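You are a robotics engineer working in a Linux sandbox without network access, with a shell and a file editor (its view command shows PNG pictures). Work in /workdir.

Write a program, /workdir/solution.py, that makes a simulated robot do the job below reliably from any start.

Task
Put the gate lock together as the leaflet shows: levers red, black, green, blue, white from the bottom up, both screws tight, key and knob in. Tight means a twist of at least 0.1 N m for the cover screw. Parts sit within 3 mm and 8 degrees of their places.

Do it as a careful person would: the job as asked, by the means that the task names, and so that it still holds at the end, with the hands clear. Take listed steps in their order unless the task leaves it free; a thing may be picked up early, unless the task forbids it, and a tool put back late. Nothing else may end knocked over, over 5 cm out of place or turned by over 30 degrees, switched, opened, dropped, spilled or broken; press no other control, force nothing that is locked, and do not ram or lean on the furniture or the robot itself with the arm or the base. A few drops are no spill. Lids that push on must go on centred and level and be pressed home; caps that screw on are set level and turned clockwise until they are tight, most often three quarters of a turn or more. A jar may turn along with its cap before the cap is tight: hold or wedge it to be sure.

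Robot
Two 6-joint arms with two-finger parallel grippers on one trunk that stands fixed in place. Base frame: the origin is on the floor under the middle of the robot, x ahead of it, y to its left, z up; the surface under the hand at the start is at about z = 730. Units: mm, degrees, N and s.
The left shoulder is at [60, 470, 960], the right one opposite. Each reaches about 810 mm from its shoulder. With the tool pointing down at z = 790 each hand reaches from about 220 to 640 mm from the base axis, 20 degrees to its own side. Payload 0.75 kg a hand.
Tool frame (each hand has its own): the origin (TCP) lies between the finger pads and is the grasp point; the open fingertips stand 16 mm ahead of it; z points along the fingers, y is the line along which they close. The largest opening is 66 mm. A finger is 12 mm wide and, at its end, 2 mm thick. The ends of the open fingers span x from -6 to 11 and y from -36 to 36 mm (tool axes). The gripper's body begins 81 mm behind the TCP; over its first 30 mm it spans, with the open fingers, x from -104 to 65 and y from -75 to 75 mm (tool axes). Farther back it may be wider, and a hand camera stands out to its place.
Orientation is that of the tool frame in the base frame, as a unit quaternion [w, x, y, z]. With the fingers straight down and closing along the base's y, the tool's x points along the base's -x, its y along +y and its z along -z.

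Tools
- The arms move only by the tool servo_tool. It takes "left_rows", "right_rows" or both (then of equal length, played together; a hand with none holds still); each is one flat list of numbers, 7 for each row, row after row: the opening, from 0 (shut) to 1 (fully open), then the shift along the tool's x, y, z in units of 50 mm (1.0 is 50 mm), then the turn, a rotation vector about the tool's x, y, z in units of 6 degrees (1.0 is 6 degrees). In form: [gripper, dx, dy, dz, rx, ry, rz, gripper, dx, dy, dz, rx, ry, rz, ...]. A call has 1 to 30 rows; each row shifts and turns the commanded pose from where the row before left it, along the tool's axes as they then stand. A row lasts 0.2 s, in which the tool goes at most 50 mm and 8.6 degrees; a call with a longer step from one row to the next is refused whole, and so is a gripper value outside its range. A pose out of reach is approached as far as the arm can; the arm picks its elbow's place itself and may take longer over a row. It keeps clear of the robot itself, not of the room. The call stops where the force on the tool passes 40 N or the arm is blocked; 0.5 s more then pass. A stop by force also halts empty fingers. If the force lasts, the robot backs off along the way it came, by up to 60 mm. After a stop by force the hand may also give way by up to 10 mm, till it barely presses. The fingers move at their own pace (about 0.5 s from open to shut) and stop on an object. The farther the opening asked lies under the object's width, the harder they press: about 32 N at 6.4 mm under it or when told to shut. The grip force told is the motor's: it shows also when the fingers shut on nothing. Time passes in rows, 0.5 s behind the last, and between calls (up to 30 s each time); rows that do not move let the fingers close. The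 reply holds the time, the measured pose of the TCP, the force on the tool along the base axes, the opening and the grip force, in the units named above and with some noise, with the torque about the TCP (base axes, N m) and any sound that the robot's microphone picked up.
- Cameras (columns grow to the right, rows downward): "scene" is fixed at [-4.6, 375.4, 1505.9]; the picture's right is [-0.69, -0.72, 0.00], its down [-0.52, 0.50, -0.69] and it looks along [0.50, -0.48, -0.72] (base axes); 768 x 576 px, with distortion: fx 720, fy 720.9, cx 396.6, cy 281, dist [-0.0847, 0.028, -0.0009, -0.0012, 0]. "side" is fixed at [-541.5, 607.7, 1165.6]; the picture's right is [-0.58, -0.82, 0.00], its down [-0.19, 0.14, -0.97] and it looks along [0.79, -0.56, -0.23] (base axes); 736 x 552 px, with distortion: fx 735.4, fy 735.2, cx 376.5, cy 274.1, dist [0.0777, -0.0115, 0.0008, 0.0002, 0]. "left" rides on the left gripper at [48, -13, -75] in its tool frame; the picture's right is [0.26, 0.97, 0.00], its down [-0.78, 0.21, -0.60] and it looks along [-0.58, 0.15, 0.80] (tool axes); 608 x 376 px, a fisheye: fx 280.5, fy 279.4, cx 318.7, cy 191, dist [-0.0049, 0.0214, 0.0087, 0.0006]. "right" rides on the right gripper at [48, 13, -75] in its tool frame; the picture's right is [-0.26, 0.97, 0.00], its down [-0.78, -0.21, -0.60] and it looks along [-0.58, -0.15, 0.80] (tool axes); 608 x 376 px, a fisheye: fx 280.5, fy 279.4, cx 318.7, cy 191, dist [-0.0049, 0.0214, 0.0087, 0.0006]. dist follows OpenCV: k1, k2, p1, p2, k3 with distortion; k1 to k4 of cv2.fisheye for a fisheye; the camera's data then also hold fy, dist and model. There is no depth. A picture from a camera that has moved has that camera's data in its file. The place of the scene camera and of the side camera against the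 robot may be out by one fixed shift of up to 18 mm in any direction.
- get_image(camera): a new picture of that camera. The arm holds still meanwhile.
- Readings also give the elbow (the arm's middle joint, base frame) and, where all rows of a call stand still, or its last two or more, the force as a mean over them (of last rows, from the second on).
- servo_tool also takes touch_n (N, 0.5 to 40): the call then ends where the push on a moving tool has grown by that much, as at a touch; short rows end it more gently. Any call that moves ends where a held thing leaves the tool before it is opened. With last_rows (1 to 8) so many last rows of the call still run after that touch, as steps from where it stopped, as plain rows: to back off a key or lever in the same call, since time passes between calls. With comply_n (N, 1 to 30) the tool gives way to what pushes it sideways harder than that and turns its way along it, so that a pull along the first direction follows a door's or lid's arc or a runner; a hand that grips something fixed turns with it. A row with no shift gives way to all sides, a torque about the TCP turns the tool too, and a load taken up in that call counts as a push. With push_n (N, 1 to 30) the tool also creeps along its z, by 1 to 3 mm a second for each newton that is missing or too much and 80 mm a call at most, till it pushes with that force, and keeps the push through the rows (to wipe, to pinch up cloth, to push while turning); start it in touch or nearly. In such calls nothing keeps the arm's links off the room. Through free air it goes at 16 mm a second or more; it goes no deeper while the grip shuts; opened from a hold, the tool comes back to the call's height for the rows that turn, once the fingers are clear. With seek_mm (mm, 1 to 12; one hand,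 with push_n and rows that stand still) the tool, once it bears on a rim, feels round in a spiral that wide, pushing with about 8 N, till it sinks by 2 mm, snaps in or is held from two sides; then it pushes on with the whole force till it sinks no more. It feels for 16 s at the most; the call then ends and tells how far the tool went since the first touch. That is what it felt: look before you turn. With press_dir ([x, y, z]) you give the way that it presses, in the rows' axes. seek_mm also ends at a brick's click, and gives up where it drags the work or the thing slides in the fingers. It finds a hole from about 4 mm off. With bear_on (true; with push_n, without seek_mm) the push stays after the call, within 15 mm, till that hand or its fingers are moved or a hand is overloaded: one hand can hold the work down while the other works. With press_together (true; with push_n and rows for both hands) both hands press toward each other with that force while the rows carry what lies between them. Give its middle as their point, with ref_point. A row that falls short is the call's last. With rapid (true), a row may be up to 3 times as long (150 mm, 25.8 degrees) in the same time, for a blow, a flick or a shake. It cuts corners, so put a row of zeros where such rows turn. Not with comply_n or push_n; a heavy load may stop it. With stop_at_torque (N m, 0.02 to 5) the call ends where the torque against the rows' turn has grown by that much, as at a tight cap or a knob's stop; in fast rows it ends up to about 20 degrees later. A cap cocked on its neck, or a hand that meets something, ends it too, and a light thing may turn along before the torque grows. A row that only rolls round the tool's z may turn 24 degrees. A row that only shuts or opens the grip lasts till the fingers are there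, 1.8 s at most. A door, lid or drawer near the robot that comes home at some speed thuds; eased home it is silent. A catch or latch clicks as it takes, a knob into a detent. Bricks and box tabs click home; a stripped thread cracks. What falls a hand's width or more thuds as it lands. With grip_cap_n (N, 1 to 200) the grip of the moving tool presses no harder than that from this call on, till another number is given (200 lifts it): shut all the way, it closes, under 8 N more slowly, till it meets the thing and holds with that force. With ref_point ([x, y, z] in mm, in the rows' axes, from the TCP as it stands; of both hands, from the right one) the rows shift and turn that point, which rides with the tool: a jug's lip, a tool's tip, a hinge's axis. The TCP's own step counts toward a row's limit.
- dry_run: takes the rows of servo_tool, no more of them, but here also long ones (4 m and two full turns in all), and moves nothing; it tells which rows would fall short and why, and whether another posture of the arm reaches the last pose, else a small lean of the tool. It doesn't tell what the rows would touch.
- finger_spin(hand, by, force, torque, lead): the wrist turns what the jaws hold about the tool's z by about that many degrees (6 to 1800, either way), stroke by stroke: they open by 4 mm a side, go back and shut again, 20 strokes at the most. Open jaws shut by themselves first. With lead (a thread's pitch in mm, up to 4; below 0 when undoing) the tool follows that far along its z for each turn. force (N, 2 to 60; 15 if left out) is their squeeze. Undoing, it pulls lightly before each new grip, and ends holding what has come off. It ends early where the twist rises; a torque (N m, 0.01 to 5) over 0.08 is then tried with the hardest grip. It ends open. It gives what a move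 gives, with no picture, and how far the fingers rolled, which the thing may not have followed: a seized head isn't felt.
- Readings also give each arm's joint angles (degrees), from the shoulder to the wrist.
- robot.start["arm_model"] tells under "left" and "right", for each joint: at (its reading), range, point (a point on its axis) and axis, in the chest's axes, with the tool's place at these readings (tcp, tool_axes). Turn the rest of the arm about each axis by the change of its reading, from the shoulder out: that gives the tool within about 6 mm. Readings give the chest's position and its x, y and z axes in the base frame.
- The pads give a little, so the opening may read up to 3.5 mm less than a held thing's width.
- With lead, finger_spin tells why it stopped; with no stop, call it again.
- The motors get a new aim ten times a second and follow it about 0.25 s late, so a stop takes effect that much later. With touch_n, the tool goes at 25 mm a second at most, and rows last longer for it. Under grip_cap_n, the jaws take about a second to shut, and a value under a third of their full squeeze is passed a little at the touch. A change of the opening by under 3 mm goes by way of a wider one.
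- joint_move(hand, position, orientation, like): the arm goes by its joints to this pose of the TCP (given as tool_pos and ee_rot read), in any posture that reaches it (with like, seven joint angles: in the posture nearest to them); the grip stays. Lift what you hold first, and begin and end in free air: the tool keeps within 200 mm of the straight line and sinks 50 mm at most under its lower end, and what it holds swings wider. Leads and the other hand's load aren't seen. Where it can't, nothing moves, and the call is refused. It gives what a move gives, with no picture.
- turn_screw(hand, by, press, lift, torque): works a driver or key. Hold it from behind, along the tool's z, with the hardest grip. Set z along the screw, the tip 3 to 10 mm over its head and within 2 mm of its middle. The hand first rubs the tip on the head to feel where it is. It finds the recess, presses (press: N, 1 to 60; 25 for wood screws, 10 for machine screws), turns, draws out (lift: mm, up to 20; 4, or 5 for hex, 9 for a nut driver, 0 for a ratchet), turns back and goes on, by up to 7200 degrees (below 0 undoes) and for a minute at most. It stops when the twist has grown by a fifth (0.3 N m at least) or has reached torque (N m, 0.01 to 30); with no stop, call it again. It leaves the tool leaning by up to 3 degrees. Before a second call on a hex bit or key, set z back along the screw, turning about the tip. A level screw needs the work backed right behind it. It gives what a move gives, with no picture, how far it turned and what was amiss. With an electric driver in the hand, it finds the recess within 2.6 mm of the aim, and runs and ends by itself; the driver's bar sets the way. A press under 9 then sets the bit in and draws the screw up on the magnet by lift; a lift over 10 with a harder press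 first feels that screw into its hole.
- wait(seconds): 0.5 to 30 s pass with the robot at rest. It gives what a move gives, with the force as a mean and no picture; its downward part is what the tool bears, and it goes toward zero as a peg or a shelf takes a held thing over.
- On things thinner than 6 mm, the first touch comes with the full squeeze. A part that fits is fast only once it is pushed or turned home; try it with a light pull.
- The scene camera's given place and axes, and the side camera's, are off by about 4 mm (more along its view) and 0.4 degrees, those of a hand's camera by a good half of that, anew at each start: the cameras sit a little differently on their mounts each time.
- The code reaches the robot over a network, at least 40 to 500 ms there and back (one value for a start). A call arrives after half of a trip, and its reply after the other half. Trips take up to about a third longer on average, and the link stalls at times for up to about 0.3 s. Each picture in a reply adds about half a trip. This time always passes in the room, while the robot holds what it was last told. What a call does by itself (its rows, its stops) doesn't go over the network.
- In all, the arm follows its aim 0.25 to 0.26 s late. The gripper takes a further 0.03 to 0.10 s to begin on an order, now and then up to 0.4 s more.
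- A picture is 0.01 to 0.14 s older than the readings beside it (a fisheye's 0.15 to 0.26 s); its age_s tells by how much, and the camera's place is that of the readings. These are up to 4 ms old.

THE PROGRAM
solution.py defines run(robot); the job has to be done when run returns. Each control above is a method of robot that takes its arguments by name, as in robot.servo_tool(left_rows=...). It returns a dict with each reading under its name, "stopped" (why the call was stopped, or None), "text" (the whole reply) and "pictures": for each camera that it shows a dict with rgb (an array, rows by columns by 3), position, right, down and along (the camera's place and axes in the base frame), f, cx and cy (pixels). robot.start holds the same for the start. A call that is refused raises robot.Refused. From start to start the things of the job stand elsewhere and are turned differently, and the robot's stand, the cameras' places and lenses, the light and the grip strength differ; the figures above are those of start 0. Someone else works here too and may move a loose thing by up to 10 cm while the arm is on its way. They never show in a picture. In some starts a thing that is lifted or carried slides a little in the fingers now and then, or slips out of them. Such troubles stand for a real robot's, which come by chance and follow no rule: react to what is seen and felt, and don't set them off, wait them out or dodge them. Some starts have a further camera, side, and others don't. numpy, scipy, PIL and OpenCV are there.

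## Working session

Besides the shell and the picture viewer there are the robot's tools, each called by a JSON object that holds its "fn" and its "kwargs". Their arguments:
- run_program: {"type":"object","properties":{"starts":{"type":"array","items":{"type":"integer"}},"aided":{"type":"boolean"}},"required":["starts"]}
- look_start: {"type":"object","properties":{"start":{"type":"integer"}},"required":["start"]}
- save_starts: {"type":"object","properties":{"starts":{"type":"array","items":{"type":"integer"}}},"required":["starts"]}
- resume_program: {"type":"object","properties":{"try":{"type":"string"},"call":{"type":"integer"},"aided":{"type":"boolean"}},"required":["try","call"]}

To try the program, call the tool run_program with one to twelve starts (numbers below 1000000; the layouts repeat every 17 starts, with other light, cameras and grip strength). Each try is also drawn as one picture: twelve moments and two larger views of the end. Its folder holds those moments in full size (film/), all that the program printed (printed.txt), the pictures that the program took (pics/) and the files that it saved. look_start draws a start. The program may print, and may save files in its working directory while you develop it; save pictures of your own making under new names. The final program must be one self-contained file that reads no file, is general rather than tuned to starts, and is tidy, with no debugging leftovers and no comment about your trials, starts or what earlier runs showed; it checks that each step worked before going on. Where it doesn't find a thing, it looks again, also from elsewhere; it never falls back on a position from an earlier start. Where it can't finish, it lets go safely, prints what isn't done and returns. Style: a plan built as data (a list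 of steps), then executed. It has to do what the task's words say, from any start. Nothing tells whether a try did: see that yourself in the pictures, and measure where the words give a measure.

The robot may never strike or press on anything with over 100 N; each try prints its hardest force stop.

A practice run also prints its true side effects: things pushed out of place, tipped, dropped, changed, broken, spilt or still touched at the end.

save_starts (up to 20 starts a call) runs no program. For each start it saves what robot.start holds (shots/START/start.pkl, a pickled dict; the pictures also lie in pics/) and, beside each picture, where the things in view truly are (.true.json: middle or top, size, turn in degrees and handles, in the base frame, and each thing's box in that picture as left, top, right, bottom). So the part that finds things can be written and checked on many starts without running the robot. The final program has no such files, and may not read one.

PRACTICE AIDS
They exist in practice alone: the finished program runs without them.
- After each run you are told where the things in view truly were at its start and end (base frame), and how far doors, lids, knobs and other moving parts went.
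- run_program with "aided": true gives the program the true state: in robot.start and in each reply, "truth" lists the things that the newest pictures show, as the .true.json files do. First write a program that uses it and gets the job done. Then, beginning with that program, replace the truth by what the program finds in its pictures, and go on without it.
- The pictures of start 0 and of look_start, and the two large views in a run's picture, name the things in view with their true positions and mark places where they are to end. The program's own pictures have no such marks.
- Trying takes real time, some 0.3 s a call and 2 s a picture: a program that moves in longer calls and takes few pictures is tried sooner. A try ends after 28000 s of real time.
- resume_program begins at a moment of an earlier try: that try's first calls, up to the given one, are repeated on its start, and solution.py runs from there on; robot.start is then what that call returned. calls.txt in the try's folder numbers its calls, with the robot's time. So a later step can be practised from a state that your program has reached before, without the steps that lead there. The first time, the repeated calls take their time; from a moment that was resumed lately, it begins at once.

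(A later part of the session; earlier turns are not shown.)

```bash
cd /workdir; cat src/90_plan*; cat dev/harness.py; cat build.py; cat dev/lg.sh; cat dev/ed.py
```

```text
# ---------------------------------------------------------------- the steps

@dataclass
class Survey:
    """Look over the table, calibrate the cameras and the arms, and find the things."""

    def __str__(self):
        return "find the parts"

    def run(self, hands):
        pictures = [arm.first_picture for arm in hands.scene.arms]
        for arm in hands.scene.arms:
            pictures += hands.overview(arm)
            own = [picture for picture in pictures if picture.arm is arm]
            seat_camera(arm, own)
            for picture in own:
                picture.update()
            arm.table_colour = table_colour(own)
        hands.scene.find_all(pictures)


@dataclass
class Insert:
    """Set a part into its seat, given in the axes of the case or the cover."""
    part: str
    base: str
    seat: np.ndarray
    entry: float                # how far above the seat it first meets what guides it
    drop: float = 0.0           # how far above the seat it is let go
    exact: float = 0.0          # where nothing guides it along x: how far off it may be let go
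    square: float = 0.0         # how far above the seat it meets a square hole

    def __str__(self):
        return f"put the {self.part} in"

    def run(self, hands):
        base, thing = hands.locate(self.base), hands.scene.things[self.part]
        before = base.pose
        move = hands.fetch(self.part, raised(before @ self.seat, self.drop))
        arm, seat = move.arm, inv(before) @ raised(move.goal, -self.drop)

        def hand_at(height):
            """The hand's pose when the part is so far above its seat."""
            return base.pose @ raised(seat, height) @ inv(thing.local)

        glide = Glide(arm, hand_at(self.entry), thing.local)
        self.arrive(hands, glide, base, hand_at)
        for _ in range(4):
            self.line_up(hands, glide, base, functools.partial(hand_at, self.entry - 2))
            if self.push_home(hands, arm, hand_at(self.drop)):
                break
            hands.lift(arm, arm.offset_to(hand_at(self.entry + 19))[2])
        else:
            raise Setback(f"the {self.part} won't go in")
        self.adjust(hands, glide, base, functools.partial(hand_at, self.drop))
        hands.let_go(arm, base.pose @ seat, base)
        self.confirm(hands, arm, base, thing, seat)
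        base.fitted.append(thing)

    def aim(self, hands, arm, base):
        hands.expect(base, hands.look_at_held(arm))

    def arrive(self, hands, glide, base, hand_at):
        hands.travel(glide.arm, glide.above(hand_at(self.entry), 26))
        self.aim(hands, glide.arm, base)

    def line_up(self, hands, glide, base, goal):
        """Glide down to where the part just enters."""
        hands.approach(glide, goal(), [15])
        self.aim(hands, glide.arm, base)
        hands.approach(glide, goal(), (10, 5))
        if np.linalg.norm(glide.offset(goal())[:2]) > 1:
            hands.approach(glide, goal(), (15, 10, 5))
        hands.check(glide.arm.line(goal(), free=False))

    def push_home(self, hands, arm, goal):
        left = hands.feel_in(arm, goal)
        for degrees in (6, -6, 12, -12, 18, -18, 24, -24, 30, -30, 36, -36, 42, -42) if self.square else ():
            if abs(left - self.square) > 3:
                break
            turned = swung(goal, (goal @ arm.held.local)[:3, 3], degrees)
            hands.check(arm.line(raised(turned, left + 3), free=False))
            left = hands.lower(arm, turned)
        return left < 2.2

    def adjust(self, hands, glide, base, goal):
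        for _ in range(5 if self.exact else 0):
            self.aim(hands, glide.arm, base)
            if abs(glide.offset(goal()) @ base.pose[:3, 0]) < self.exact:
                return
            for height in (11, 7, 3.5, 0):
                hands.check(glide.arm.line(glide.above(goal(), height), free=False))

    def confirm(self, hands, arm, base, thing, seat):
        picture = arm.look()
        hands.expect(base, picture)
        hands.scene.see_seated(thing, picture)
        off = untwist(inv(seat) @ thing.local)
        if np.linalg.norm(off[:3]) > 3 or np.linalg.norm(off[3:5 if len(thing.turns) > 1 else 6]) > 8:
            raise Setback(f"the {self.part} isn't in its place")


@dataclass
class Close(Insert):
    """Set the cover on. It hides the case, which is therefore measured from beside it."""

    def aim(self, hands, arm, base):
        hands.scene.see(base, hands.look_at_held(arm), (0.7, 0.7, 0.1, 0.1, 0.1, 0.2), 200)

    def arrive(self, hands, glide, base, hand_at):
        hands.travel(glide.arm, hands.planner.peek(glide.arm, hand_at(self.entry + 30), base))
        hands.expect(base, hands.look_at_held(glide.arm))
        hands.travel(glide.arm, glide.above(hand_at(self.entry), 24))

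    def confirm(self, hands, arm, case, cover, seat):
        """From now on the cover is what is seen of the lock."""
        hands.expect(cover, arm.look(), (1, 1, 1, 1, 1, 1))
        cover.put(cover.pose)
        case.holder, case.local, case.landmark = cover, inv(seat), None
        cover.rests, cover.wobble, cover.home = (seat,), 0, cover.pose
        cover.landmark = Landmark(level(cover.pose, TABLE + seat[2, 3]))


@dataclass
class DrawNear:
    """Slide the case a little toward a shoulder, so that a hand can stand upright over each screw."""
    holes: tuple
    limit: float = 44

    def __str__(self):
        return "draw the case nearer"

    def run(self, hands):
        case, cover = hands.locate("case"), hands.locate("cover")
        carrier = min(SHOULDERS, key=lambda hand: reach(hand, cover.pose[:3, 3]))

        def cost(step):
            holes = apply(case.pose, [(x, y, 0) for x, y in self.holes]) + step
            farthest = max(min(reach(hand, hole) for hand in SHOULDERS) for hole in holes)
            return max(farthest, 605) + max(reach(carrier, apply(case.pose, (-18, 32, 0)) + step), 550)

        step = hands.planner.slide(case, cost, self.limit)
        if cost(np.zeros(3)) - cost(step) < 8:
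            return
        pull = unit(step) @ case.pose[:3, :3]
        moves = [Move(arm, grasp, case.pose, None, cost - 0.5 * unit(grasp.pose[:2, 3]) @ pull[:2] * 60, True)
                 for (arm, grasp), (cost, _) in hands.planner.holds(case, case.pose).items()]
        if moves:
            move = min(moves, key=lambda move: move.cost)
            hands.take_hold(case, move)
            hands.drag(move.arm, step)
            hands.let_go(move.arm, level(case.pose, TABLE))
            hands.expect(case, move.arm.look(), (4, 4, 0.3, 0.3, 0.3, 6))
            case.landmark = Landmark(level(case.pose, TABLE))


@dataclass
class Tighten:
    """Turn a screw down with the fingers: by long rolls of the wrist, then by short strokes till it is tight."""
    part: str
    THREAD, ROLL, OPEN, TIGHT = 2160, 300, 21, 0.125

    def __str__(self):
        return f"tighten the {self.part}"

    def run(self, hands):
        cover, screw = hands.locate("cover"), hands.scene.things[self.part]
        hole = (*screw.local[:2, 3], 2.6)
        arm, lean = hands.planner.stance(apply(cover.pose, hole))

        def stance(roll, aside, height):
            """The fingertips so high over the cover, with the screw so far aside from the wrist's axis."""
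            head = apply(cover.pose, hole) + UP * (height + lean / 10)
            return (shift(*head) @ turn("z", bearing(arm.hand, head)) @ turn("y", -lean) @ DOWN
                    @ turn("z", roll) @ shift(-aside, 0, -16))

        arm.opening = self.OPEN
        hands.travel(arm, raised(stance(0, 0, 0), 25))
        while screw.turned + self.ROLL < self.THREAD:
            height = 1 - 1.5 * screw.turned / self.THREAD
            if self.pinch(hands, arm, cover, functools.partial(stance, -self.ROLL / 2, 0, height)):
                hands.check(arm.roll(self.ROLL))
                screw.turned += self.ROLL
            else:
                screw.turned += self.ROLL / 2
            self.release(hands, arm)
        tight = 0
        for _ in range(16):
            if self.pinch(hands, arm, cover, functools.partial(stance, -20, 2, -1)):
                tight += self.stroke(hands, arm) > self.TIGHT
            self.release(hands, arm)
            if tight == 3:
                screw.local = shift(*hole[:2], -16.9)
                return hands.lift(arm, 25)
        raise Setback(f"the {self.part} doesn't come tight")

    @staticmethod
    def pinch(hands, arm, cover, stance):
        """Returns whether the fingers have the head."""
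        hands.check(arm.roll(arm.joints(stance())[5] - arm.q[5]))
        hands.expect(cover, arm.look())
        hands.approach(Glide(arm, stance()), stance(), (13, 8.5, 4.5))
        hands.lower(arm, stance(), 1)
        arm.grip(0)
        return grips(arm, 11)

    @staticmethod
    def stroke(hands, arm):
        """Roll on till the screw holds well against it. Returns the twist, as a mean of two readings."""
        twists = [0]
        for degrees in (10, 6, 12, 18, 18, 18):
            hands.check(arm.roll(degrees, pace=max(5, degrees - 6)))
            twists.append(arm.twist if grips(arm, 11) else 0)
            if sum(twists[-2:]) > 0.3:
                break
        return np.convolve(twists, (0.5, 0.5)).max()

    def release(self, hands, arm):
        arm.grip(self.OPEN)
        hands.check(arm.line(raised(arm.pose, 17)))


@dataclass
class Withdraw:
    """Put down what is still held, and take the hands away."""

    def __str__(self):
        return "take the hands clear"

    def run(self, hands):
        for arm in hands.scene.arms:
            move = arm.held and hands.planner.move_aside(arm.held)
            if move:
                hands.put_down(arm.held, move)
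        for arm in hands.scene.arms:
            hands.park(arm)


# ---------------------------------------------------------------- the plan

SCREW_HOLES = {"first screw": (-68, 43), "second screw": (66, -43)}

PLAN = [
    Survey(),
    Insert("bolt", "case", shift(30.1, -2, 4), 33, exact=0.6),
    Insert("ring", "case", shift(2, -36, 4), 23, drop=5),
    *(Insert(colour + " lever", "case", shift(-40, -2, 8 + 4 * k) @ turn("z", 1), 29 - 4 * k, drop=1.5)
      for k, colour in enumerate(LEVERS)),
    Insert("latch", "case", shift(28.8, 44.8, 4), 25, drop=9, exact=0.8),
    Insert("follower", "case", shift(-18, 32, 4), 4.5),
    DrawNear(tuple(SCREW_HOLES.values())),
    Close("cover", "case", shift(0, 0, 29.4), 8),
    *(step for name, hole in SCREW_HOLES.items()
      for step in (Insert(name, "cover", shift(*hole, -10.4), 13), Tighten(name))),
    Insert("key", "cover", shift(2, -36, -16), 19),
    Insert("knob", "cover", shift(-18, 32, -18), 31, square=17),
]
ATTEMPTS = 5


def carry_out(step, hands):
    for _ in range(ATTEMPTS):
        try:
            step.run(hands)
            return True
        except (Setback, hands.robot.Refused) as setback:
            print(f"{step}: {setback}")
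            hands.recover()
    return False


def run(robot):
    hands = Hands(robot)
    for number, step in enumerate(PLAN):
        if not carry_out(step, hands):
            print("Not done:", "; ".join(map(str, PLAN[number:])))
            break
    carry_out(Withdraw(), hands)
import pickle, sys, types, time, os, io, traceback
np.set_printoptions(precision=2,suppress=True,linewidth=200)
LOG=[]; STATE={'calls':0}
_m=types.ModuleType('solmod'); sys.modules['solmod']=_m
for _k,_v in list(globals().items()):
    if isinstance(_v,type) and _v.__module__==__name__:
        _v.__module__='solmod'; setattr(_m,_k,_v)
DBG=open('dbg.txt','w')
def dbg(*a): print(*a,file=DBG,flush=True)
class Proxy:
    def __init__(s,r): s.r=r; s.start=r.start; s.Refused=r.Refused; s.truth={}; s.note(r.start); s.t=r.start.get('time',0)
    def note(s,r):
        t=r.get('truth')
        if t is None: return
        s.last=t['things'] if isinstance(t,dict) else t
        for x in s.last:
            k=x['name']
            if k=='cover screw': k=next(n for n in ('cover screw','cover screw2','x') if n=='x' or n not in s.truth or np.linalg.norm(np.array(s.truth[n]['centre'])-x['centre'])<5)
            o=s.truth.get(k)
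            if o and k!='x' and np.linalg.norm(np.array(o['centre'])-x['centre'])>4 and k not in STATE.get('own',k): dbg('  MOVED',k,o['centre'],x['centre'],o['yaw'],x['yaw'])
            s.truth[k]=x
    def __getattr__(s,n):
        def f(**k):
            r=getattr(s.r,n)(**k); STATE['calls']+=1; s.t=r.get('time',s.t)
            if n=='get_image': s.note(r)
            if n not in('get_image','servo_tool') or r.get('stopped') or 'sound' in r.get('text',''):
                dbg('  !!',n,STATE['calls'],r.get('stopped'),[l for l in r.get('text','').split('\n') if not l.startswith(('left_','right_','chest','time'))])
            return r
        return f
def shape_name(sh):
    for k,v in globals().items():
        if v is sh: return k
    return next((t.name for t in HANDS.scene.things.values() if t.shape is sh),'?')
def packed(p):
    if not hasattr(p,'jpg'): p.jpg=cv2.imencode('.png',p.rgb)[1]
    return p.jpg
_search=Guess.search
def search(self,pictures,*a,**k):
    if 'keep' in k: return _search(self,pictures,*a,**k)
    f=_search(self,pictures,*a,**k)
    if len(pictures)==1 and STATE.get('log'):
        p=pictures[0]; n=shape_name(self.shape)
        LOG.append(dict(call=STATE['calls'],name=n,rgb=packed(p),pose=p.pose,tool=p.tool,width=p.width,hand=p.arm.hand,guess=self.pose,pivot=self.pivot,sigma=self.sigma,solids=[(shape_name(a),b) for a,b in self.solids],fit=f.pose,score=f.score))
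        dbg(f'   #{len(LOG)-1} c{STATE["calls"]} {n} {f.score:.2f}/{f.support:.0f}',untwist(inv(self.pivot)@f.pose@inv(self.pose)@self.pivot))
    return f
Guess.search=search
def wrap(cls,name,after):
    g=getattr(cls,name)
    def f(self,*a,**k):
        r=g(self,*a,**k); after(self,r,*a,**k); return r
    setattr(cls,name,f)
wrap(Hands,'lower',lambda s,r,arm,goal,*a,**k:dbg('  lower',-arm.offset_to(goal),arm.force))
wrap(Hands,'grope',lambda s,r,arm,goal,left,rad:dbg('  grope',rad,r,round(left,1),-arm.offset_to(goal),arm.force))
wrap(Hands,'approach',lambda s,r,g,goal,hs:dbg('  approach',hs[-1],-g.offset(goal)-hs[-1]*UP,untwist(inv(g.above(goal,hs[-1]))@g.arm.pose)[3:]))
wrap(Insert,'line_up',lambda s,r,h,g,b,goal:dbg('  lineup',-g.offset(goal()),g.arm.force,g.arm.q.round()))
wrap(Insert,'aim',lambda s,r,h,arm,b:dbg('  aim',untwist(inv(s.seat)@inv(b.pose)@arm.held.pose)))
wrap(Insert,'adjust',lambda s,r,h,g,b,goal:s.exact and dbg('  adjusted',-g.offset(goal())@b.pose[:3,:3]))
wrap(Hands,'reach_for',lambda s,r,t,m:dbg('  reach',-m.arm.offset_to(t.pose@m.grasp.pose)))
wrap(Planner,'next_move',lambda s,m,t,g:dbg('  move',m and f'{m.arm.hand} lean {angle(m.grasp.pose[:3,2],-UP):.0f} w {m.grasp.width:.0f} cost {m.cost:.1f} {m.final} {m.start[:3,3]} {m.goal[:3,3]}'))
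wrap(Arm,'grip',lambda s,r,o:dbg('  grip',s.hand,round(o,1),'->',s.width,s.reply[s.hand+'_finger_force']))
def checkpoint(k):
    sc=HANDS.scene
    def ref(x): return x and (x.hand if isinstance(x,Arm) else x.name)
    st=dict(calls=STATE['calls'],arms={h:{a:v for a,v in vars(x).items() if a not in('robot','held','first_picture')}|{'reply':None} for h,x in HANDS.arms.items()},
        things={n:(ref(t.holder),{a:getattr(t,a) for a in('local','landmark','last_seen','home','turned')}|({'rests':t.rests,'wobble':t.wobble} if n=='cover' else {})) for n,t in sc.things.items()},
        sight=[(a.hand,*r) for a,*r in sc.calibration.sightings],cov=sc.calibration.covariance,extra={a:v for a,v in vars(sc).items() if a not in('arms','things','calibration','pictures')})
    import gzip; pickle.dump(st,gzip.open(f'ck{k}.pkl','wb',1))
def restore(path):
    import gzip; st=pickle.load(gzip.open(path,'rb')); sc=HANDS.scene; STATE['calls']=st['calls']
    for h,d in st['arms'].items(): vars(HANDS.arms[h]).update(d)
    for n,(holder,d) in st['things'].items():
        t=sc.things[n]; vars(t).update(d); t.holder=holder and (HANDS.arms.get(holder) or sc.things[holder])
        if holder in('case','cover') and n!='case': sc.things[holder].fitted.append(t)
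        if holder in HANDS.arms: HANDS.arms[holder].held=t
    sc.calibration.sightings=[(HANDS.arms[h],*r) for h,*r in st['sight']]; sc.calibration.covariance=st['cov']; vars(sc).update(st['extra'])
def truth_poses(T):
    out={}
    M={'lock case':('case',(0,0)),'dead bolt':('bolt',(0,0)),'bevelled latch':('latch',(0,-6)),'brass ward ring':('ring',(0,0)),
       'brass follower':('follower',(-2.7,0)),'lock cover plate':('cover',(0,0)),'gate key':('key',(0,0)),'brass door knob':('knob',(0,0)),
       'cover screw':('first screw',(0,0)),'cover screw2':('second screw',(0,0))}
    for c in LEVERS: M[c+'-marked lock lever']=(c+' lever',(27.5,-LEVERS[c][0]/2))
    for k,(n,o) in M.items():
        if k in T:
            t=T[k]; z=t['foot_top_z'][0] if n!='cover' else t['centre'][2]-7
            out[n]=shift(*t['centre'][:2],z)@turn('z',t['yaw'])@shift(-o[0],-o[1])
    return out
def begin(robot,resume=None):
    global HANDS,ROBOT
    ROBOT=Proxy(robot)
    if resume: ROBOT.start=pickle.load(open(os.path.dirname(resume)+'/start.pkl','rb'))
    pickle.dump(ROBOT.start,open('start.pkl','wb'))
    HANDS=Hands(ROBOT)
    if resume: restore(resume)
    return HANDS
def finish():
    pickle.dump(LOG,open('fits.pkl','wb')); print('cpu',round(time.process_time()))
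CALLS=[]
_send=Arm.send
def send(self,aims,rest=0,**o):
    a0,q0,t0=self.aim.copy(),self.q.copy(),self.robot.t
    r=_send(self,aims,rest,**o)
    CALLS.append(dict(call=STATE['calls'],hand=self.hand,aim0=a0,q0=q0,aims=np.array(aims),rest=rest,q=self.q.copy(),t0=t0,t=self.robot.t,force=self.force,held=self.held and self.held.name,stopped=r,pose=self.pose,tag=STATE.get('tag'),lagstate=self.lag.state.copy(),direction=self.direction.copy(),torque=self.reply[self.hand+'_wrist_torque']))
    return r
Arm.send=send
_finish=finish
def finish(): pickle.dump(CALLS,open('calls.pkl','wb')); _finish()

wrap(Arm,'roll',lambda s,r,d,**k:0<d<30 and dbg('  roll',d,round(s.twist,3),round(s.aim[5]-s.q[5],1),s.width))
_stroke=Tighten.stroke
def stroke(h,arm):
    r=_stroke(h,arm); dbg('  twist',round(r,3),round(arm.q[5]),arm.force,[(x['centre'],x['yaw']) for x in ROBOT.last if x['name'] in('cover screw','lock case') and x['centre'][2]>745]); return r
Tighten.stroke=staticmethod(stroke)
wrap(Scene,'see_seated',lambda s,r,t,p:dbg('  seated',t.name,r,untwist(t.local)))
wrap(Hands,'drag',lambda s,r,arm,step:dbg('  drag',step,arm.pose[:3,3],arm.force))
wrap(Scene,'find',lambda s,r,t,*a:STATE.get('log') and dbg('  find',t.name,r,r and untwist(t.pose)))
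wrap(Scene,'see_turn',lambda s,r,t,p:dbg('  turn',round(heading(t.pose))))
wrap(Planner,'stance',lambda s,r,h:dbg('  stance',r[0].hand,r[1],round(reach(r[0].hand,h))))
def true_seat(step):
    '''true pose of the part against its seat, if the newest picture shows both'''
    name=getattr(step,'part',None); now={}
    for x in getattr(ROBOT,'last',[]): now.setdefault(x['name'],x)
    T=truth_poses(ROBOT.truth)
    if name is None or 'case' not in T: return ''
    if 'screw' in name: return [np.round([*apply(inv(T['case']),x['centre']),x['yaw']],1) for x in ROBOT.last if x['name']=='cover screw' and x['centre'][2]>745]
    if name not in T: return '?'
    return untwist(inv(T['case']@(shift(z=29.4) if step.base=='cover' else frame())@step.seat)@T[name])[[0,1,2,5]].round(1)
TRUE={'bolt':'dead bolt','latch':'bevelled latch','ring':'brass ward ring','follower':'brass follower','cover':'lock cover plate','key':'gate key','knob':'brass door knob'}
RESUME=None; STEPS=None
def main(robot):
    H=begin(robot,RESUME); fails=0
    for k in STEPS or range(len(PLAN)):
        st=PLAN[k]; checkpoint(k); dbg('STEP',k,st,'call',STATE['calls'],'t',H.robot.t); part=getattr(st,'part','')
        STATE['own']=(TRUE.get(part),part.replace(' lever','-marked lock lever'))
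        STATE['log']=k>0; c=STATE['calls']
        try: ok=carry_out(st,H)
        except Exception: ok=False; print(traceback.format_exc()[-600:])
        r=true_seat(st); dbg('  TRUE',k,part,r)
        if not ok:
            print('FAILED',k,'from call',c); fails+=1
            if fails>1 or k in(0,11): break
            carry_out(Withdraw(),H)
    checkpoint(99); print('end',STATE['calls'],H.robot.t)
    carry_out(Withdraw(),H)
_recover=Hands.recover
def recover(s): dbg('  SETBACK',STATE['calls'],sys.exc_info()[1]); _recover(s)
Hands.recover=recover

def run(robot):
    try: main(robot)
    except Setback as e: print('setback',e)
    except Exception: print(traceback.format_exc())
    finish()
import sys,glob
src=''.join(open(f).read() for f in sorted(glob.glob('/workdir/src/*.py')))
open('/workdir/dev/lock.py','w').write(src)
if sys.argv[1:]==['final']: open('/workdir/solution.py','w').write(src)
elif sys.argv[1:]:
    extra=open('/workdir/dev/harness.py').read()+open(sys.argv[1]).read()+'\n'+'\n'.join(sys.argv[2:])+'\n'
    open('/workdir/solution.py','w').write(src+'\n\n'+extra)
#!/bin/bash
# lg.sh RUN from_step to_step [pattern]
awk -v a=$2 -v b=$3 '/^STEP/{s=$2} s>=a&&s<=b' runs/$1*/dbg.txt | grep -E "${4:-STEP|TRUE|SETBACK|MOVED lock case|!!|move|find|drag|stance|twists|turn|lower|seek|seated}" | sed -e 's/  */ /g; s/\[ /[/g; s/ \]/]/g' | cut -c1-170
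def sub(f,a,b,n=1):
    f='/workdir/'+f; s=open(f).read(); assert a in s,(f,a); open(f,'w').write(s.replace(a,b) if n==0 else s.replace(a,b,n))
def between(f,a,b,new):
    f='/workdir/'+f; s=open(f).read(); i=s.index(a); j=s.index(b,i) if b else len(s); open(f,'w').write(s[:i]+new+s[j:])
```

```bash
cd /workdir; ls runs | tail -50 | tr '\n' ' '; echo; for r in runs/03[0-9]* runs/04*; do echo "== $r"; grep -E "TRUE|SETBACK" $r/dbg.txt 2>/dev/null | sed -e 's/  */ /g; s/\[ /[/g; s/ \]/]/g' | cut -c1-130 | tr '\n' ';' | cut -c1-900; echo; done
```

```text
016_start1 017_start1 018_start1 019_start1 020_start1 021_start1 022_start1 023_start1 024_start1 025_start1 026_start1 027_start1 028_start1 029_start1 030_start1 031_start1 032_start1 033_start1 034_start1 035_start1 036_start1 036_start2 036_start3 036_start4 037_start1 037_start2 037_start3 037_start5 038_start1 039_start1 040_start1 041_start1 042_start1 043_start17 043_start18 043_start21 043_start31 044_start1 045_start34 045_start35 045_start36 045_start37 045_start38 045_start39 045_start40 045_start41 045_start42 045_start43 045_start44 045_start46 
== runs/030_start1

== runs/031_start1

== runs/032_start1

== runs/033_start1

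== runs/034_start1

== runs/035_start1
 TRUE 0 ; TRUE 1 bolt [-1.3 -0.5 0. 0.]; TRUE 2 ring [-0.1 0.7 0. -180.]; TRUE 3 red lever [0.1 1. 0.5 -1.]; TRUE 4 black lever [0.4 1.7 0.9 -1.]; SETBACK 183 the arm didn't follow; SETBACK 186 the arm didn't follow; SETBACK 188 the arm didn't follow; SETBACK 190 the arm didn't follow; SETBACK 192 the arm didn't follow; TRUE 5 green lever [-0.5 3.9 32.3 0.];

== runs/036_start1

== runs/036_start2

== runs/036_start3

== runs/036_start4

== runs/037_start1
 TRUE 0 ; TRUE 1 bolt [-1.3 -0. 0. 0.]; TRUE 2 ring [0.3 0.6 0. 176.]; TRUE 3 red lever [-1.1 -0.1 0.5 0.]; TRUE 4 black lever [0.3 0.5 0.9 0.]; SETBACK 209 the green lever won't go in; TRUE 5 green lever [1.1 0.2 1.3 -1.]; SETBACK 255 the blue lever isn't where it was; TRUE 6 blue lever [0.3 0.3 1.7 1.]; TRUE 7 white lever [0.1 0. 2.1 0.]; TRUE 8 latch [1.9 -0.9 0. 0.]; SETBACK 351 something holds the fingers off the follower; TRUE 9 follower [-1.1 -0.4 0. 1.]; TRUE 10 ; TRUE 11 cover [-1.1 -0.9 0.6 -1.]; TRUE 12 first screw [array([-68.4, 44.1, 31. , -103.])]; SETBACK 490 the arm didn't follow; SETBACK 529 the arm didn't follow; SETBACK 533 the arm didn't follow; SETBACK 537 the arm didn't follow; SETBACK 539 the arm didn't follow; TRUE 13 first screw [array([-67.9, 42.6, 30. , 21.])];

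== runs/037_start2
 TRUE 0 ; TRUE 1 bolt [-0.3 -0.1 0. 0.]; TRUE 2 ring [0.5 11.6 0. 124.]; TRUE 3 red lever [-0.2 -0.7 -0.5 1.]; SETBACK 200 no grasp brings the black lever to its place; SETBACK 291 no grasp brings the black lever to its place; SETBACK 363 something lies where the blue lever was to be set down; SETBACK 367 the arm didn't follow; SETBACK 372 the arm didn't follow; TRUE 4 black lever [-296. -64.6 2.9 -9.];

== runs/037_start3
 TRUE 0 ; TRUE 1 bolt [0.5 -0.8 0. 0.]; SETBACK 75 something holds the fingers off the ring; SETBACK 79 the ring isn't where it was; TRUE 2 ring [0. -0.1 0. 62.]; TRUE 3 red lever [0.2 -0.8 0.5 -1.]; TRUE 4 black lever [0.9 -1. 0.9 -1.]; TRUE 5 green lever [1. -0.9 1.3 0.]; TRUE 6 blue lever [-0.3 0.1 1.7 0.]; TRUE 7 white lever [0.1 -0.6 2.1 0.]; TRUE 8 latch [1.8 -0.8 0. 0.]; SETBACK 257 the case isn't where it was; SETBACK 268 the case isn't where it was; SETBACK 279 the case isn't where it was; SETBACK 319 the case is nowhere to be seen; SETBACK 357 the case is nowhere to be seen; TRUE 9 follower [309. -82.6 161. -7.];

== runs/037_start5
 TRUE 0 ; TRUE 1 bolt [0.7 -0.8 0. 0.]; TRUE 2 ring [0.7 0.4 0. -128.]; TRUE 3 red lever [-0.2 -0. 0.5 0.]; TRUE 4 black lever [0.1 -0.8 0.9 1.]; TRUE 5 green lever [0.9 0.1 1.3 0.]; SETBACK 242 the blue lever won't go in; SETBACK 263 the case isn't where it was; SETBACK 272 the hands can't get at the blue lever or its place; SETBACK 272 the hands can't get at the blue lever or its place; SETBACK 272 the hands can't get at the blue lever or its place; TRUE 6 blue lever [-547.5 -26.7 111.7 81.];

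== runs/038_start1

== runs/039_start1

== runs/040_start1

== runs/041_start1

== runs/042_start1

== runs/043_start17
 TRUE 0 ; SETBACK 22 the bolt isn't where it was; TRUE 1 bolt [0.9 -0.5 0. 0.]; SETBACK 92 the fingers missed the ring; SETBACK 102 the fingers missed the ring; SETBACK 112 the fingers missed the ring; SETBACK 122 the fingers missed the ring; SETBACK 133 the fingers missed the ring; TRUE 2 ring [-129. 134. -4. 122.];

== runs/043_start18
 TRUE 0 ; TRUE 1 bolt [-0.2 -0.6 0. 0.]; TRUE 2 ring [-0.2 -0.3 0. 179.]; TRUE 3 red lever [-1. -0.4 0. 0.]; TRUE 4 black lever [0.2 -0.2 0. -1.]; TRUE 5 green lever [-0.9 -0.1 0. 0.]; TRUE 6 blue lever [-0.9 -0.9 0. 0.]; TRUE 7 white lever [-0. 0.2 0. 0.]; TRUE 8 latch [-0.4 -0.1 0. 1.]; TRUE 9 follower [-0.1 -0.7 0. 0.]; TRUE 10 ; SETBACK 332 the cover won't go in; SETBACK 354 the case isn't where it was; TRUE 11 cover [0.9 -1.1 0.6 0.]; TRUE 12 first screw [array([-67.8, 43.3, 31. , -94.])]; TRUE 13 first screw [array([-68.6, 42.1, 25. , -110.])]; TRUE 14 second screw [array([-68.6, 42.1, 25. , -116.]), array([65.5, -42.9, 31. , -148.])]; SETBACK 661 the cover isn't where it was; SETBACK 752 the fingers missed the second screw; SETBACK 762 the fingers missed the second screw; SETBACK 771 the fingers missed the second screw; SETBACK 780 the fingers missed the second screw; TRUE 15 seco

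== runs/043_start21
 TRUE 0 ; TRUE 1 bolt [0.8 -0.2 0. 0.]; TRUE 2 ring [-0.1 0.7 0. -25.]; TRUE 3 red lever [0.1 0.5 0. 0.]; TRUE 4 black lever [-0.8 -0.6 0. 0.]; TRUE 5 green lever [0.1 -0.2 0. 0.]; TRUE 6 blue lever [-0.9 -0.9 0. 0.]; TRUE 7 white lever [-0.1 -0.3 0. -1.]; TRUE 8 latch [1.3 -0.7 0. 0.]; SETBACK 275 the case isn't where it was; SETBACK 285 stopped in row 11 (left hand): the held thing left the tool; the commanded pose is now the measured one; SETBACK 314 the follower isn't where it was; SETBACK 323 the follower isn't where it was; SETBACK 332 the follower isn't where it was; TRUE 9 follower [-411.6 -71.3 -6. -52.];

== runs/043_start31
 TRUE 0 ; TRUE 1 bolt [-0.1 0. 0. 0.]; TRUE 2 ring [0. 0. 0. -46.]; TRUE 3 red lever [0.4 -0. 0. 1.]; TRUE 4 black lever [0.5 -1.3 0. 1.]; TRUE 5 green lever [0.5 -0.3 0. 0.]; TRUE 6 blue lever [0.5 -0.1 0. 0.]; TRUE 7 white lever [0.4 -0.3 0. 1.]; SETBACK 216 the latch isn't where it was; SETBACK 250 the latch isn't in its place; SETBACK 251 the hands can't get at the latch; SETBACK 257 the hands can't get at the latch; SETBACK 265 the latch isn't where it was; TRUE 8 latch [5.1 -0.8 -1. 1.];

== runs/044_start1

== runs/045_start34
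 TRUE 0 ; TRUE 1 bolt [-0.1 0.5 0. 0.]; TRUE 2 ring [0.4 1. 0. 177.]; TRUE 3 red lever [-0.6 -0.3 0. 0.]; TRUE 4 black lever [-0.6 0.2 0. -1.]; TRUE 5 green lever [-0.6 0.7 0. -1.]; TRUE 6 blue lever [-0.6 0.4 0. 0.]; TRUE 7 white lever [-0.8 -1.4 0. 0.]; TRUE 8 latch [-0.5 0.2 0. 1.]; SETBACK 290 the follower isn't in its place; SETBACK 294 the follower isn't where it was; SETBACK 324 the follower isn't where it was; SETBACK 334 the follower isn't where it was; SETBACK 344 the follower isn't where it was; TRUE 9 follower [0. 0.3 0. 90.]; TRUE 10 ; TRUE 11 cover [0.9 -1.1 0.6 0.]; TRUE 12 first screw [array([-67.2, 42.8, 31. , 147.])]; TRUE 13 first screw [array([-67.8, 43.3, 25. , 124.])]; TRUE 14 second screw [array([-68.9, 42.4, 25. , 124.]), array([65.9, -43.1, 31. , -76.])]; SETBACK 708 the cover isn't where it was; SETBACK 820 stopped in row 2 (right hand): the held thing left the 

== runs/045_start35

== runs/045_start36

== runs/045_start37

== runs/045_start38

== runs/045_start39

== runs/045_start40

== runs/045_start41
 TRUE 0 ; TRUE 1 bolt [-0. -0.3 0. 0.]; TRUE 2 ring [1. 1. 0. -46.]; TRUE 3 red lever [0.5 -0. 0. 1.]; TRUE 4 black lever [-0. 0.4 0. 0.]; TRUE 5 green lever [-0.2 0.9 0. 0.]; TRUE 6 blue lever [1. 0.9 0. 0.]; TRUE 7 white lever [0.6 1.2 0. 0.]; SETBACK 270 the latch isn't in its place; SETBACK 275 the latch isn't where it was; SETBACK 302 the hands can't get at the latch; SETBACK 309 the hands can't get at the latch; SETBACK 316 the hands can't get at the latch; TRUE 8 latch [0.1 -1.3 0. 1.]; TRUE 9 follower [-0.5 -0.7 0. 94.]; TRUE 10 ; TRUE 11 cover [-0.8 1.2 0.6 0.]; TRUE 12 first screw [array([-68.7, 42.6, 31. , 132.])]; TRUE 13 first screw [array([-67.9, 43.8, 25. , 119.])]; SETBACK 623 the second screw won't go in; SETBACK 684 the second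 screw won't go in; TRUE 14 second screw [array([-68.1, 42.8, 25. , 118.]), array([51.2, -45.6, 37. , -3.])]; SETBACK 709 the cover isn't where it

== runs/045_start42

== runs/045_start43

== runs/045_start44

== runs/045_start46
```

```bash
cd /workdir/dev; ls; cat g4.py; cat cf1.py; cat tn1.py; cat dry.py; cat x0.py
```

```text
__pycache__
b1.py
b2.py
b3.py
b4.py
b5.py
bl_043_start18.pkl
bl_043_start21.pkl
bl_043_start31.pkl
bundle.py
c1.py
c2.py
c3.py
c4.py
cal.pkl
cam.py
caseD.pkl
caseT.pkl
cf1.py
colours.pkl
d1.py
d2.py
data.py
dry.py
ed.py
ex.py
f1.py
f2.py
f3.py
f4.py
ff1.py
ff2.py
ff3.py
ff4.py
ff5.py
ff6.py
ff7.py
g1.py
g2.py
g3.py
g4.py
g5.py
h1.py
harness.py
k1.py
k2.py
k3.py
k4.py
kin.py
l1.py
l2.py
l3.py
l4.py
lg.sh
lock.py
m1.py
mf.py
mfa.txt
models0.py
mont.py
o1
o2
openmask.pkl
p1.py
p2.py
p3.py
pf.py
r13.py
rackT.pkl
rect.py
s1.py
sc0.pkl
sc1.pkl
sc1.py
sc10.pkl
sc11.pkl
sc12.pkl
sc13.pkl
sc14.pkl
sc15.pkl
sc16.pkl
sc2.pkl
sc2.py
sc3.pkl
sc3.py
sc4.pkl
sc5.pkl
sc6.pkl
sc7.pkl
sc8.pkl
sc9.pkl
screws.pkl
shape.py
showidx.py
showlog.py
sim.py
sim2.py
t1.py
t2.py
t3.py
t4.py
t5.py
t6.py
t7.py
t8.py
t9.py
tn1.py
util.py
v2.py
vf.py
w1.py
w2.py
w3.py
w4.py
x0.py
x1.py
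x10.py
x11.py
x12.py
x13.py
x14.py
x2.py
x3.py
x4.py
x5.py
x6.py
x7.py
x8.py
x9.py
z1.py
z2.py
z3.py
z4.py
from util import *
import sys,lock
NM={'screw1':'first screw','screw2':'second screw',**{c:c+' lever' for c in LV}}
ORDER=['case',*[c+' lever' for c in LV],'cover','bolt','latch','knob','key block','key','follower','ring','first screw','second screw']
for s in map(int,sys.argv[1].split(',')):
    A,P,T=load(s); TP={NM.get(n,n):p for n,(sh,p) in truth_poses(T).items()}; TP['key block']=TP['key']@shift(50,0,-6)
    t=time.time(); seed=int(sys.argv[2])
    if seed:
        P=P[2:] if seed%2 else P
        for a in A.values(): a.errors=np.random.default_rng([seed,s,len(a.hand)]).normal(size=21)*ERROR_SIGMA*.7
    for a in A.values(): seat_camera(a,[p for p in P if p.arm is a])
    for p in P: p.update()
    for a in A.values(): a.table_colour=table_colour([p for p in P if p.arm is a])
    sc=Scene(list(A.values())); out=[]
    sc.find_all(P)
    L=[n for n in ORDER[:6]+['bolt','latch'] if sc.things[n].local is not None]
    a=np.array([TP[n][:2,3] for n in L]); b=np.array([sc.things[n].pose[:2,3] for n in L]); ok=np.linalg.norm(a-b,axis=1)<25; a,b=a[ok],b[ok]
    ca,cb=a.mean(0),b.mean(0); H=(a-ca).T@(b-cb); G=shift(*cb)@turn('z',np.degrees(np.arctan2(H[0,1]-H[1,0],H[0,0]+H[1,1])))@shift(*-ca)
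    for n in ORDER:
        th=sc.things[n]; tg=[G@TP[k] for k in TP if k==n or 'screw' in n and 'screw' in k]
        def d(p):
            return min(np.linalg.norm(apply(p,th.shape.corners)-apply(q@turn('z',g),th.shape.corners),axis=1).mean() for q in tg for g in (th.turns if n!='knob' else ANY_TURN))
        pass
        e=99 if th.local is None else d(th.pose)
        out.append(f"{n[:3]}!{e:.0f}" if e>(8 if n in("cover","knob") else 3.5) else "")
    print(s,' '.join(out),round(time.time()-t),flush=True)
    if seed: continue
    for p in P: p.materials=p.responses=None
    for a in A.values(): a.robot=a.first_picture=None
    pickle.dump((sc,P,G),open(f'sc{s}.pkl','wb'))
from vf import *
for f in sorted(glob.glob('/workdir/runs/04[3-9]*/fits.pkl')):
    run=f.split('/')[3]; L=Lazy(pickle.load(open(f,'rb'))); out=[]
    for i in range(len(L)):
        e=list.__getitem__(L,i)
        if np.allclose(e['sigma'],(0.8,0.8,0.4,0.5,0.5,1.5)):
            e=L[i]; p=pic(e); sh=shp(e['name']); b=L[i-1]
            sol=[(shp(n),T) for n,T in b['solids'] if shp(n)]; z=730 if b['name']=='CASE' else 759.4
            G=level(b['guess'],z); fb=Guess(shp(b['name']),G,b['pivot'],(2.5,2.5,.7,.35,.35,2),sol).search([p])
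            Bold=[T for n,T in e['solids'] if n==b['name']][0]; c=fb.pose@inv(b['fit'])
            # the picture pose was updated between the two fits
            c=(e['pose']@inv(b['pose']))@fb.pose@inv(Bold)
            sol=[(shp(n),c@T) for n,T in e['solids'] if shp(n)]
            g=Guess(sh,c@e['guess'],c@e['pivot'],e['sigma'],sol); f1=g.search([p]); f2=replace(g,sigma=np.hypot(g.sigma,(3,3,4,5,5,6))).search([p])
            d=lambda f:untwist(inv(g.pose)@f.pose).round(1)
            print(run[4:],i,e['name'][:9],f'base {b["score"]:.2f}>{fb.score:.2f}',f'near {f1.score:.2f}/{f1.support:.0f}',d(f1),f'far {f2.score:.2f}/{f2.support:.0f}',d(f2))
from vf import *
import json
def true_yaw(run):
    n=int(run.split('start')[1])%17
    f=sorted(glob.glob(f'/workdir/shots/{n}/**/*scene*.true.json',recursive=True))[0];t=json.load(open(f));t=t['things'] if isinstance(t,dict) else t
    return [x for x in t if x['name']=='brass follower'][0]
for f in sorted(glob.glob('/workdir/runs/0[34]*/fits.pkl')):
    run=f.split('/')[3]
    try: L=Lazy(pickle.load(open(f,'rb')))
    except Exception: continue
    last=None;k=0
    for i in range(len(L)):
        e=list.__getitem__(L,i)
        if isinstance(e,dict) and e.get('name')=='FOLLOWER' and e['call']!=last and k<4:
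            last=e['call']; k+=1; e=L[i]; p=pic(e); sol=[(shp(n),T) for n,T in e['solids'] if shp(n)]
            poses=[e['fit']@turn('z',d) for d in range(0,360,10)]
            F=[Guess(FOLLOWER,P,P,(.3,.3,.3,1,1,6),sol).refine([p],reaches=(3,2,2)) for P in poses]
            s=np.array([x.support for x in F]); n=s/np.maximum([x.score for x in F],1e-3); h=np.array([heading(x.pose) for x in F])
            t=true_yaw(run); o=''
            for lam in (0,0.2,0.35,0.5):
                c=s-lam*n; b=c.argmax(); oth=np.abs((h-h[b]+180)%360-180)>20; o+=f' | {h[b]:.0f} m{c[b]-c[oth].max():.0f}'
            print(run,i,'w',round(e['width']),'z',round(e['fit'][2,3]),'true',t['yaw'],'had',round(heading(e['fit'])),'sup',round(s.max()),o)
'''kinematic dry run of the plan on surveyed scenes'''
from util import *
import sys,lock,traceback
def install(sc):
    for a in sc.arms:
        a.lag=Lag(a.hand); a.robot=None; a.held=None; a.as_gripped=None; a.opening=66; a.twist=0; a.guess_aim()
    old=sc.things; sc.things={t.name:t for t in lock_parts()}
    for n,t in sc.things.items(): t.local,t.home,t.landmark=old[n].local,old[n].local,old[n].landmark
N={'calls':0,'rows':0,'looks':0}; OUT=[]
def play(s,rows,**o):
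    N['calls']+=1; N['rows']+=len(rows); q=s.aim.copy()
    for _ in range(3): q=s.aim-s.lag.predict(q,s.direction)
    s.q=q; s.width=max(s.opening,s.held_width if s.held else 0); s.twist=0.15
Arm.play=play
_follow=Arm.follow
def follow(s,path,*a,**k):
    qs=[s.q]+list(path); m=min(min((q-JOINT_LOW).min(),(JOINT_HIGH-q).min()) for q in path)
    if m<0: OUT.append(f'LIM{m:.0f}')
    solids=SC.solids(*[t for t in SC.things.values() if s.held and s.held.carries(t)]); worst=9
    for p,q in zip(qs,qs[1:]):
        for x in np.linspace(p,q,2+int(np.abs(p-q).max()/4))[1:]:
            worst=min(worst,SC.clearance(apply(s.true_pose(x),hand_points(s.opening or s.width)),solids,9))
    if worst<-1.5 and s.opening>0: OUT.append(f'HIT{worst:.0f}')
    return _follow(s,path,*a,**k)
Arm.follow=follow
def look(s): N['looks']+=1
Arm.look=look
Scene.see=Scene.see_held=lambda s,*a:True
Scene.see_seated=Scene.see_turn=lambda s,*a:None
lock.grips=lambda a,w:True
def loc(s,n):
    t=s.scene.things[n]
    if t.pose is None: raise Setback('lost '+n)
    return t
Hands.locate=loc
_pick=Hands.pick
def pick(s,t,m):
    OUT.append(f'{"" if t.name==PART else t.name[:4]+"@"}{m.arm.hand[0]}{angle(m.grasp.pose[:3,2],-UP):.0f}{"*" if m.grasp.width!=t.grasps[0].width else ""}/{m.cost:.0f}'); _pick(s,t,m)
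Hands.pick=pick
_drag=Hands.drag
def drag(s,a,step): OUT.append(f'drag{np.linalg.norm(step):.0f}'); _drag(s,a,step)
Hands.drag=drag
_st=Planner.stance
def stance(s,h):
    r=_st(s,h); OUT.append(f'{r[0].hand[0]}{r[1]}'); return r
Planner.stance=stance
if __name__=='__main__':
  for s in map(int,sys.argv[1].split(',')):
    SC,P,G=pickle.load(open(f'sc{s}.pkl','rb')); install(SC); t=time.process_time()
    H=Hands.__new__(Hands); H.scene=SC; H.arms={a.hand:a for a in SC.arms}; H.planner=Planner(SC); line=[]
    for k in N: N[k]=0
    for st in PLAN[1:]+[Withdraw()]:
        PART=getattr(st,'part',''); OUT.clear()
        try: st.run(H)
        except Setback as e:
            OUT.append(f'FAIL({e})')
            for a in SC.arms:
                if a.held: a.held.put(a.held.pose); a.hold(None)
            if isinstance(st,Insert): SC.things[st.part].put(SC.things[st.base].pose@st.seat,SC.things[st.base])
        line.append((PART[:3] if isinstance(st,Insert) else type(st).__name__[:2])+':'+'>'.join(dict.fromkeys(OUT)))
    print(s,' '.join(line),N,round(time.process_time()-t),flush=True)
```

```bash
cd /workdir; dev/lg.sh 045_start34 13 13 'roll|twist|stance|grip|!!' | tail -45; grep -h '!!' runs/*/dbg.txt | sed -e 's/[0-9.-]\+/N/g' | cut -c1-220 | sort | uniq -c | sort -rn | head -20; grep -l "stop_at_torque" dev/*.py
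```

```text
 grip right 0 -> 9.2 32.9
 roll 10 0.135 1.2 9.2
 roll 6 0.117 1.1 9.3
 roll 12 0.138 0.8 9.3
 roll 18 0.038 0.8 8.9
 roll 18 0.129 1.1 9.5
 roll 18 0.016 0.7 9.4
 twist 0.128 64 [0.8 -3.3 11.5] [([441.0, -132.0, 748.0], -84.0), ([477.0, -60.0, 755.0], 128.0)]
 grip right 21 -> 21.0 0.1
 grip right 0 -> 8.9 32.8
 roll 10 0.143 1.2 8.8
 roll 6 0.063 0.7 9.0
 roll 12 0.083 0.8 9.3
 roll 18 0.043 0.7 9.1
 roll 18 0.148 1.2 9.4
 roll 18 0.062 0.9 9.4
 twist 0.105 64 [-0.9 -4.1 8.2] [([441.0, -132.0, 748.0], -84.0), ([477.0, -60.0, 755.0], 127.0)]
 grip right 21 -> 21.4 0.0
 grip right 0 -> 9.2 33.1
 roll 10 0.139 1.5 9.1
 roll 6 0.142 1.3 9.2
 roll 12 0.052 1.0 9.5
 roll 18 0.069 0.9 9.0
 roll 18 0.153 1.5 9.1
 roll 18 0.061 1.0 9.1
 twist 0.14 63 [-1. -4.1 6.7] [([441.0, -132.0, 748.0], -84.0), ([477.0, -60.0, 755.0], 126.0)]
 grip right 21 -> 21.1 0.0
 grip right 0 -> 9.2 32.7
 roll 10 0.152 1.1 9.1
 roll 6 0.093 0.7 9.2
 roll 12 0.084 0.6 9.4
 roll 18 0.069 0.7 9.1
 roll 18 0.17 1.1 9.1
 roll 18 0.07 0.7 9.2
 twist 0.122 64 [-5.1 -7. 6.5] [([441.0, -132.0, 748.0], -84.0), ([477.0, -60.0, 755.0], 125.0)]
 grip right 21 -> 21.0 0.0
 grip right 0 -> 9.2 33.1
 roll 10 0.154 1.4 9.0
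 roll 6 0.135 1.3 9.1
 roll 12 0.093 1.2 9.5
 roll 18 0.049 0.9 9.1
 roll 18 0.148 1.3 9.1
 roll 18 0.091 1.1 9.4
 twist 0.144 63 [-0.8 -4. 8.8] [([441.0, -132.0, 748.0], -84.0), ([477.0, -60.0, 755.0], 124.0)]
 grip right 21 -> 21.1 0.1
      3   !! servo_tool N stopped in row N (right hand): the arm was blocked; the commanded pose is now the measured one ["right joints allow a turn about the tool's z of: [N, N]", 'stops so far: N', 'stopped in row N (right han
      2   !! wait N None []
      2   !! servo_tool N stopped in row N (right hand): the held thing left the tool; the commanded pose is now the measured one ["right joints allow a turn about the tool's z of: [N, N]", 'stopped in row N (right hand): the he
      2   !! servo_tool N stopped in row N (left hand): the held thing left the tool; the commanded pose is now the measured one ["left joints allow a turn about the tool's z of: [N, N]", 'stopped in row N (left hand): the held 
      2   !! finger_spin N the jaws are shut, and hold nothing ['fingers rolled: N', 'strokes: N', 'stopped: the jaws are shut, and hold nothing']
      2   !! finger_spin N the grip shut on nothing ['fingers rolled: N', 'strokes: N', 'stopped: the grip shut on nothing']
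      2   !! finger_spin N None ['fingers rolled: N', 'strokes: N']
      1   !! servo_tool N stopped in row N (right hand): the force on the tool passed its limit at N N (the readings are from after the stop); the commanded pose is now the measured one ["right joints allow a turn about the tool
      1   !! servo_tool N stopped in row N (right hand): the arm was blocked (upper arm on something outside); the commanded pose is now the measured one ["right joints allow a turn about the tool's z of: [N, N]", 'the right upp
      1   !! servo_tool N stopped in row N (left hand): the torque grew by the amount asked; the commanded pose is now the measured one ["left joints allow a turn about the tool's z of: [N, N]", 'stopped in row N (left hand): th
      1   !! servo_tool N stopped in row N (left hand): the held thing left the tool; the commanded pose is now the measured one ["left joints allow a turn about the tool's z of: [N, N]", 'heard: thud', 'stopped in row N (left h
      1   !! servo_tool N stopped in row N (left hand): the arm was blocked; the commanded pose is now the measured one ['left hand out of reach, approached as far as the arm can: row N (row N: joint N, N at its end (N is at the
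```

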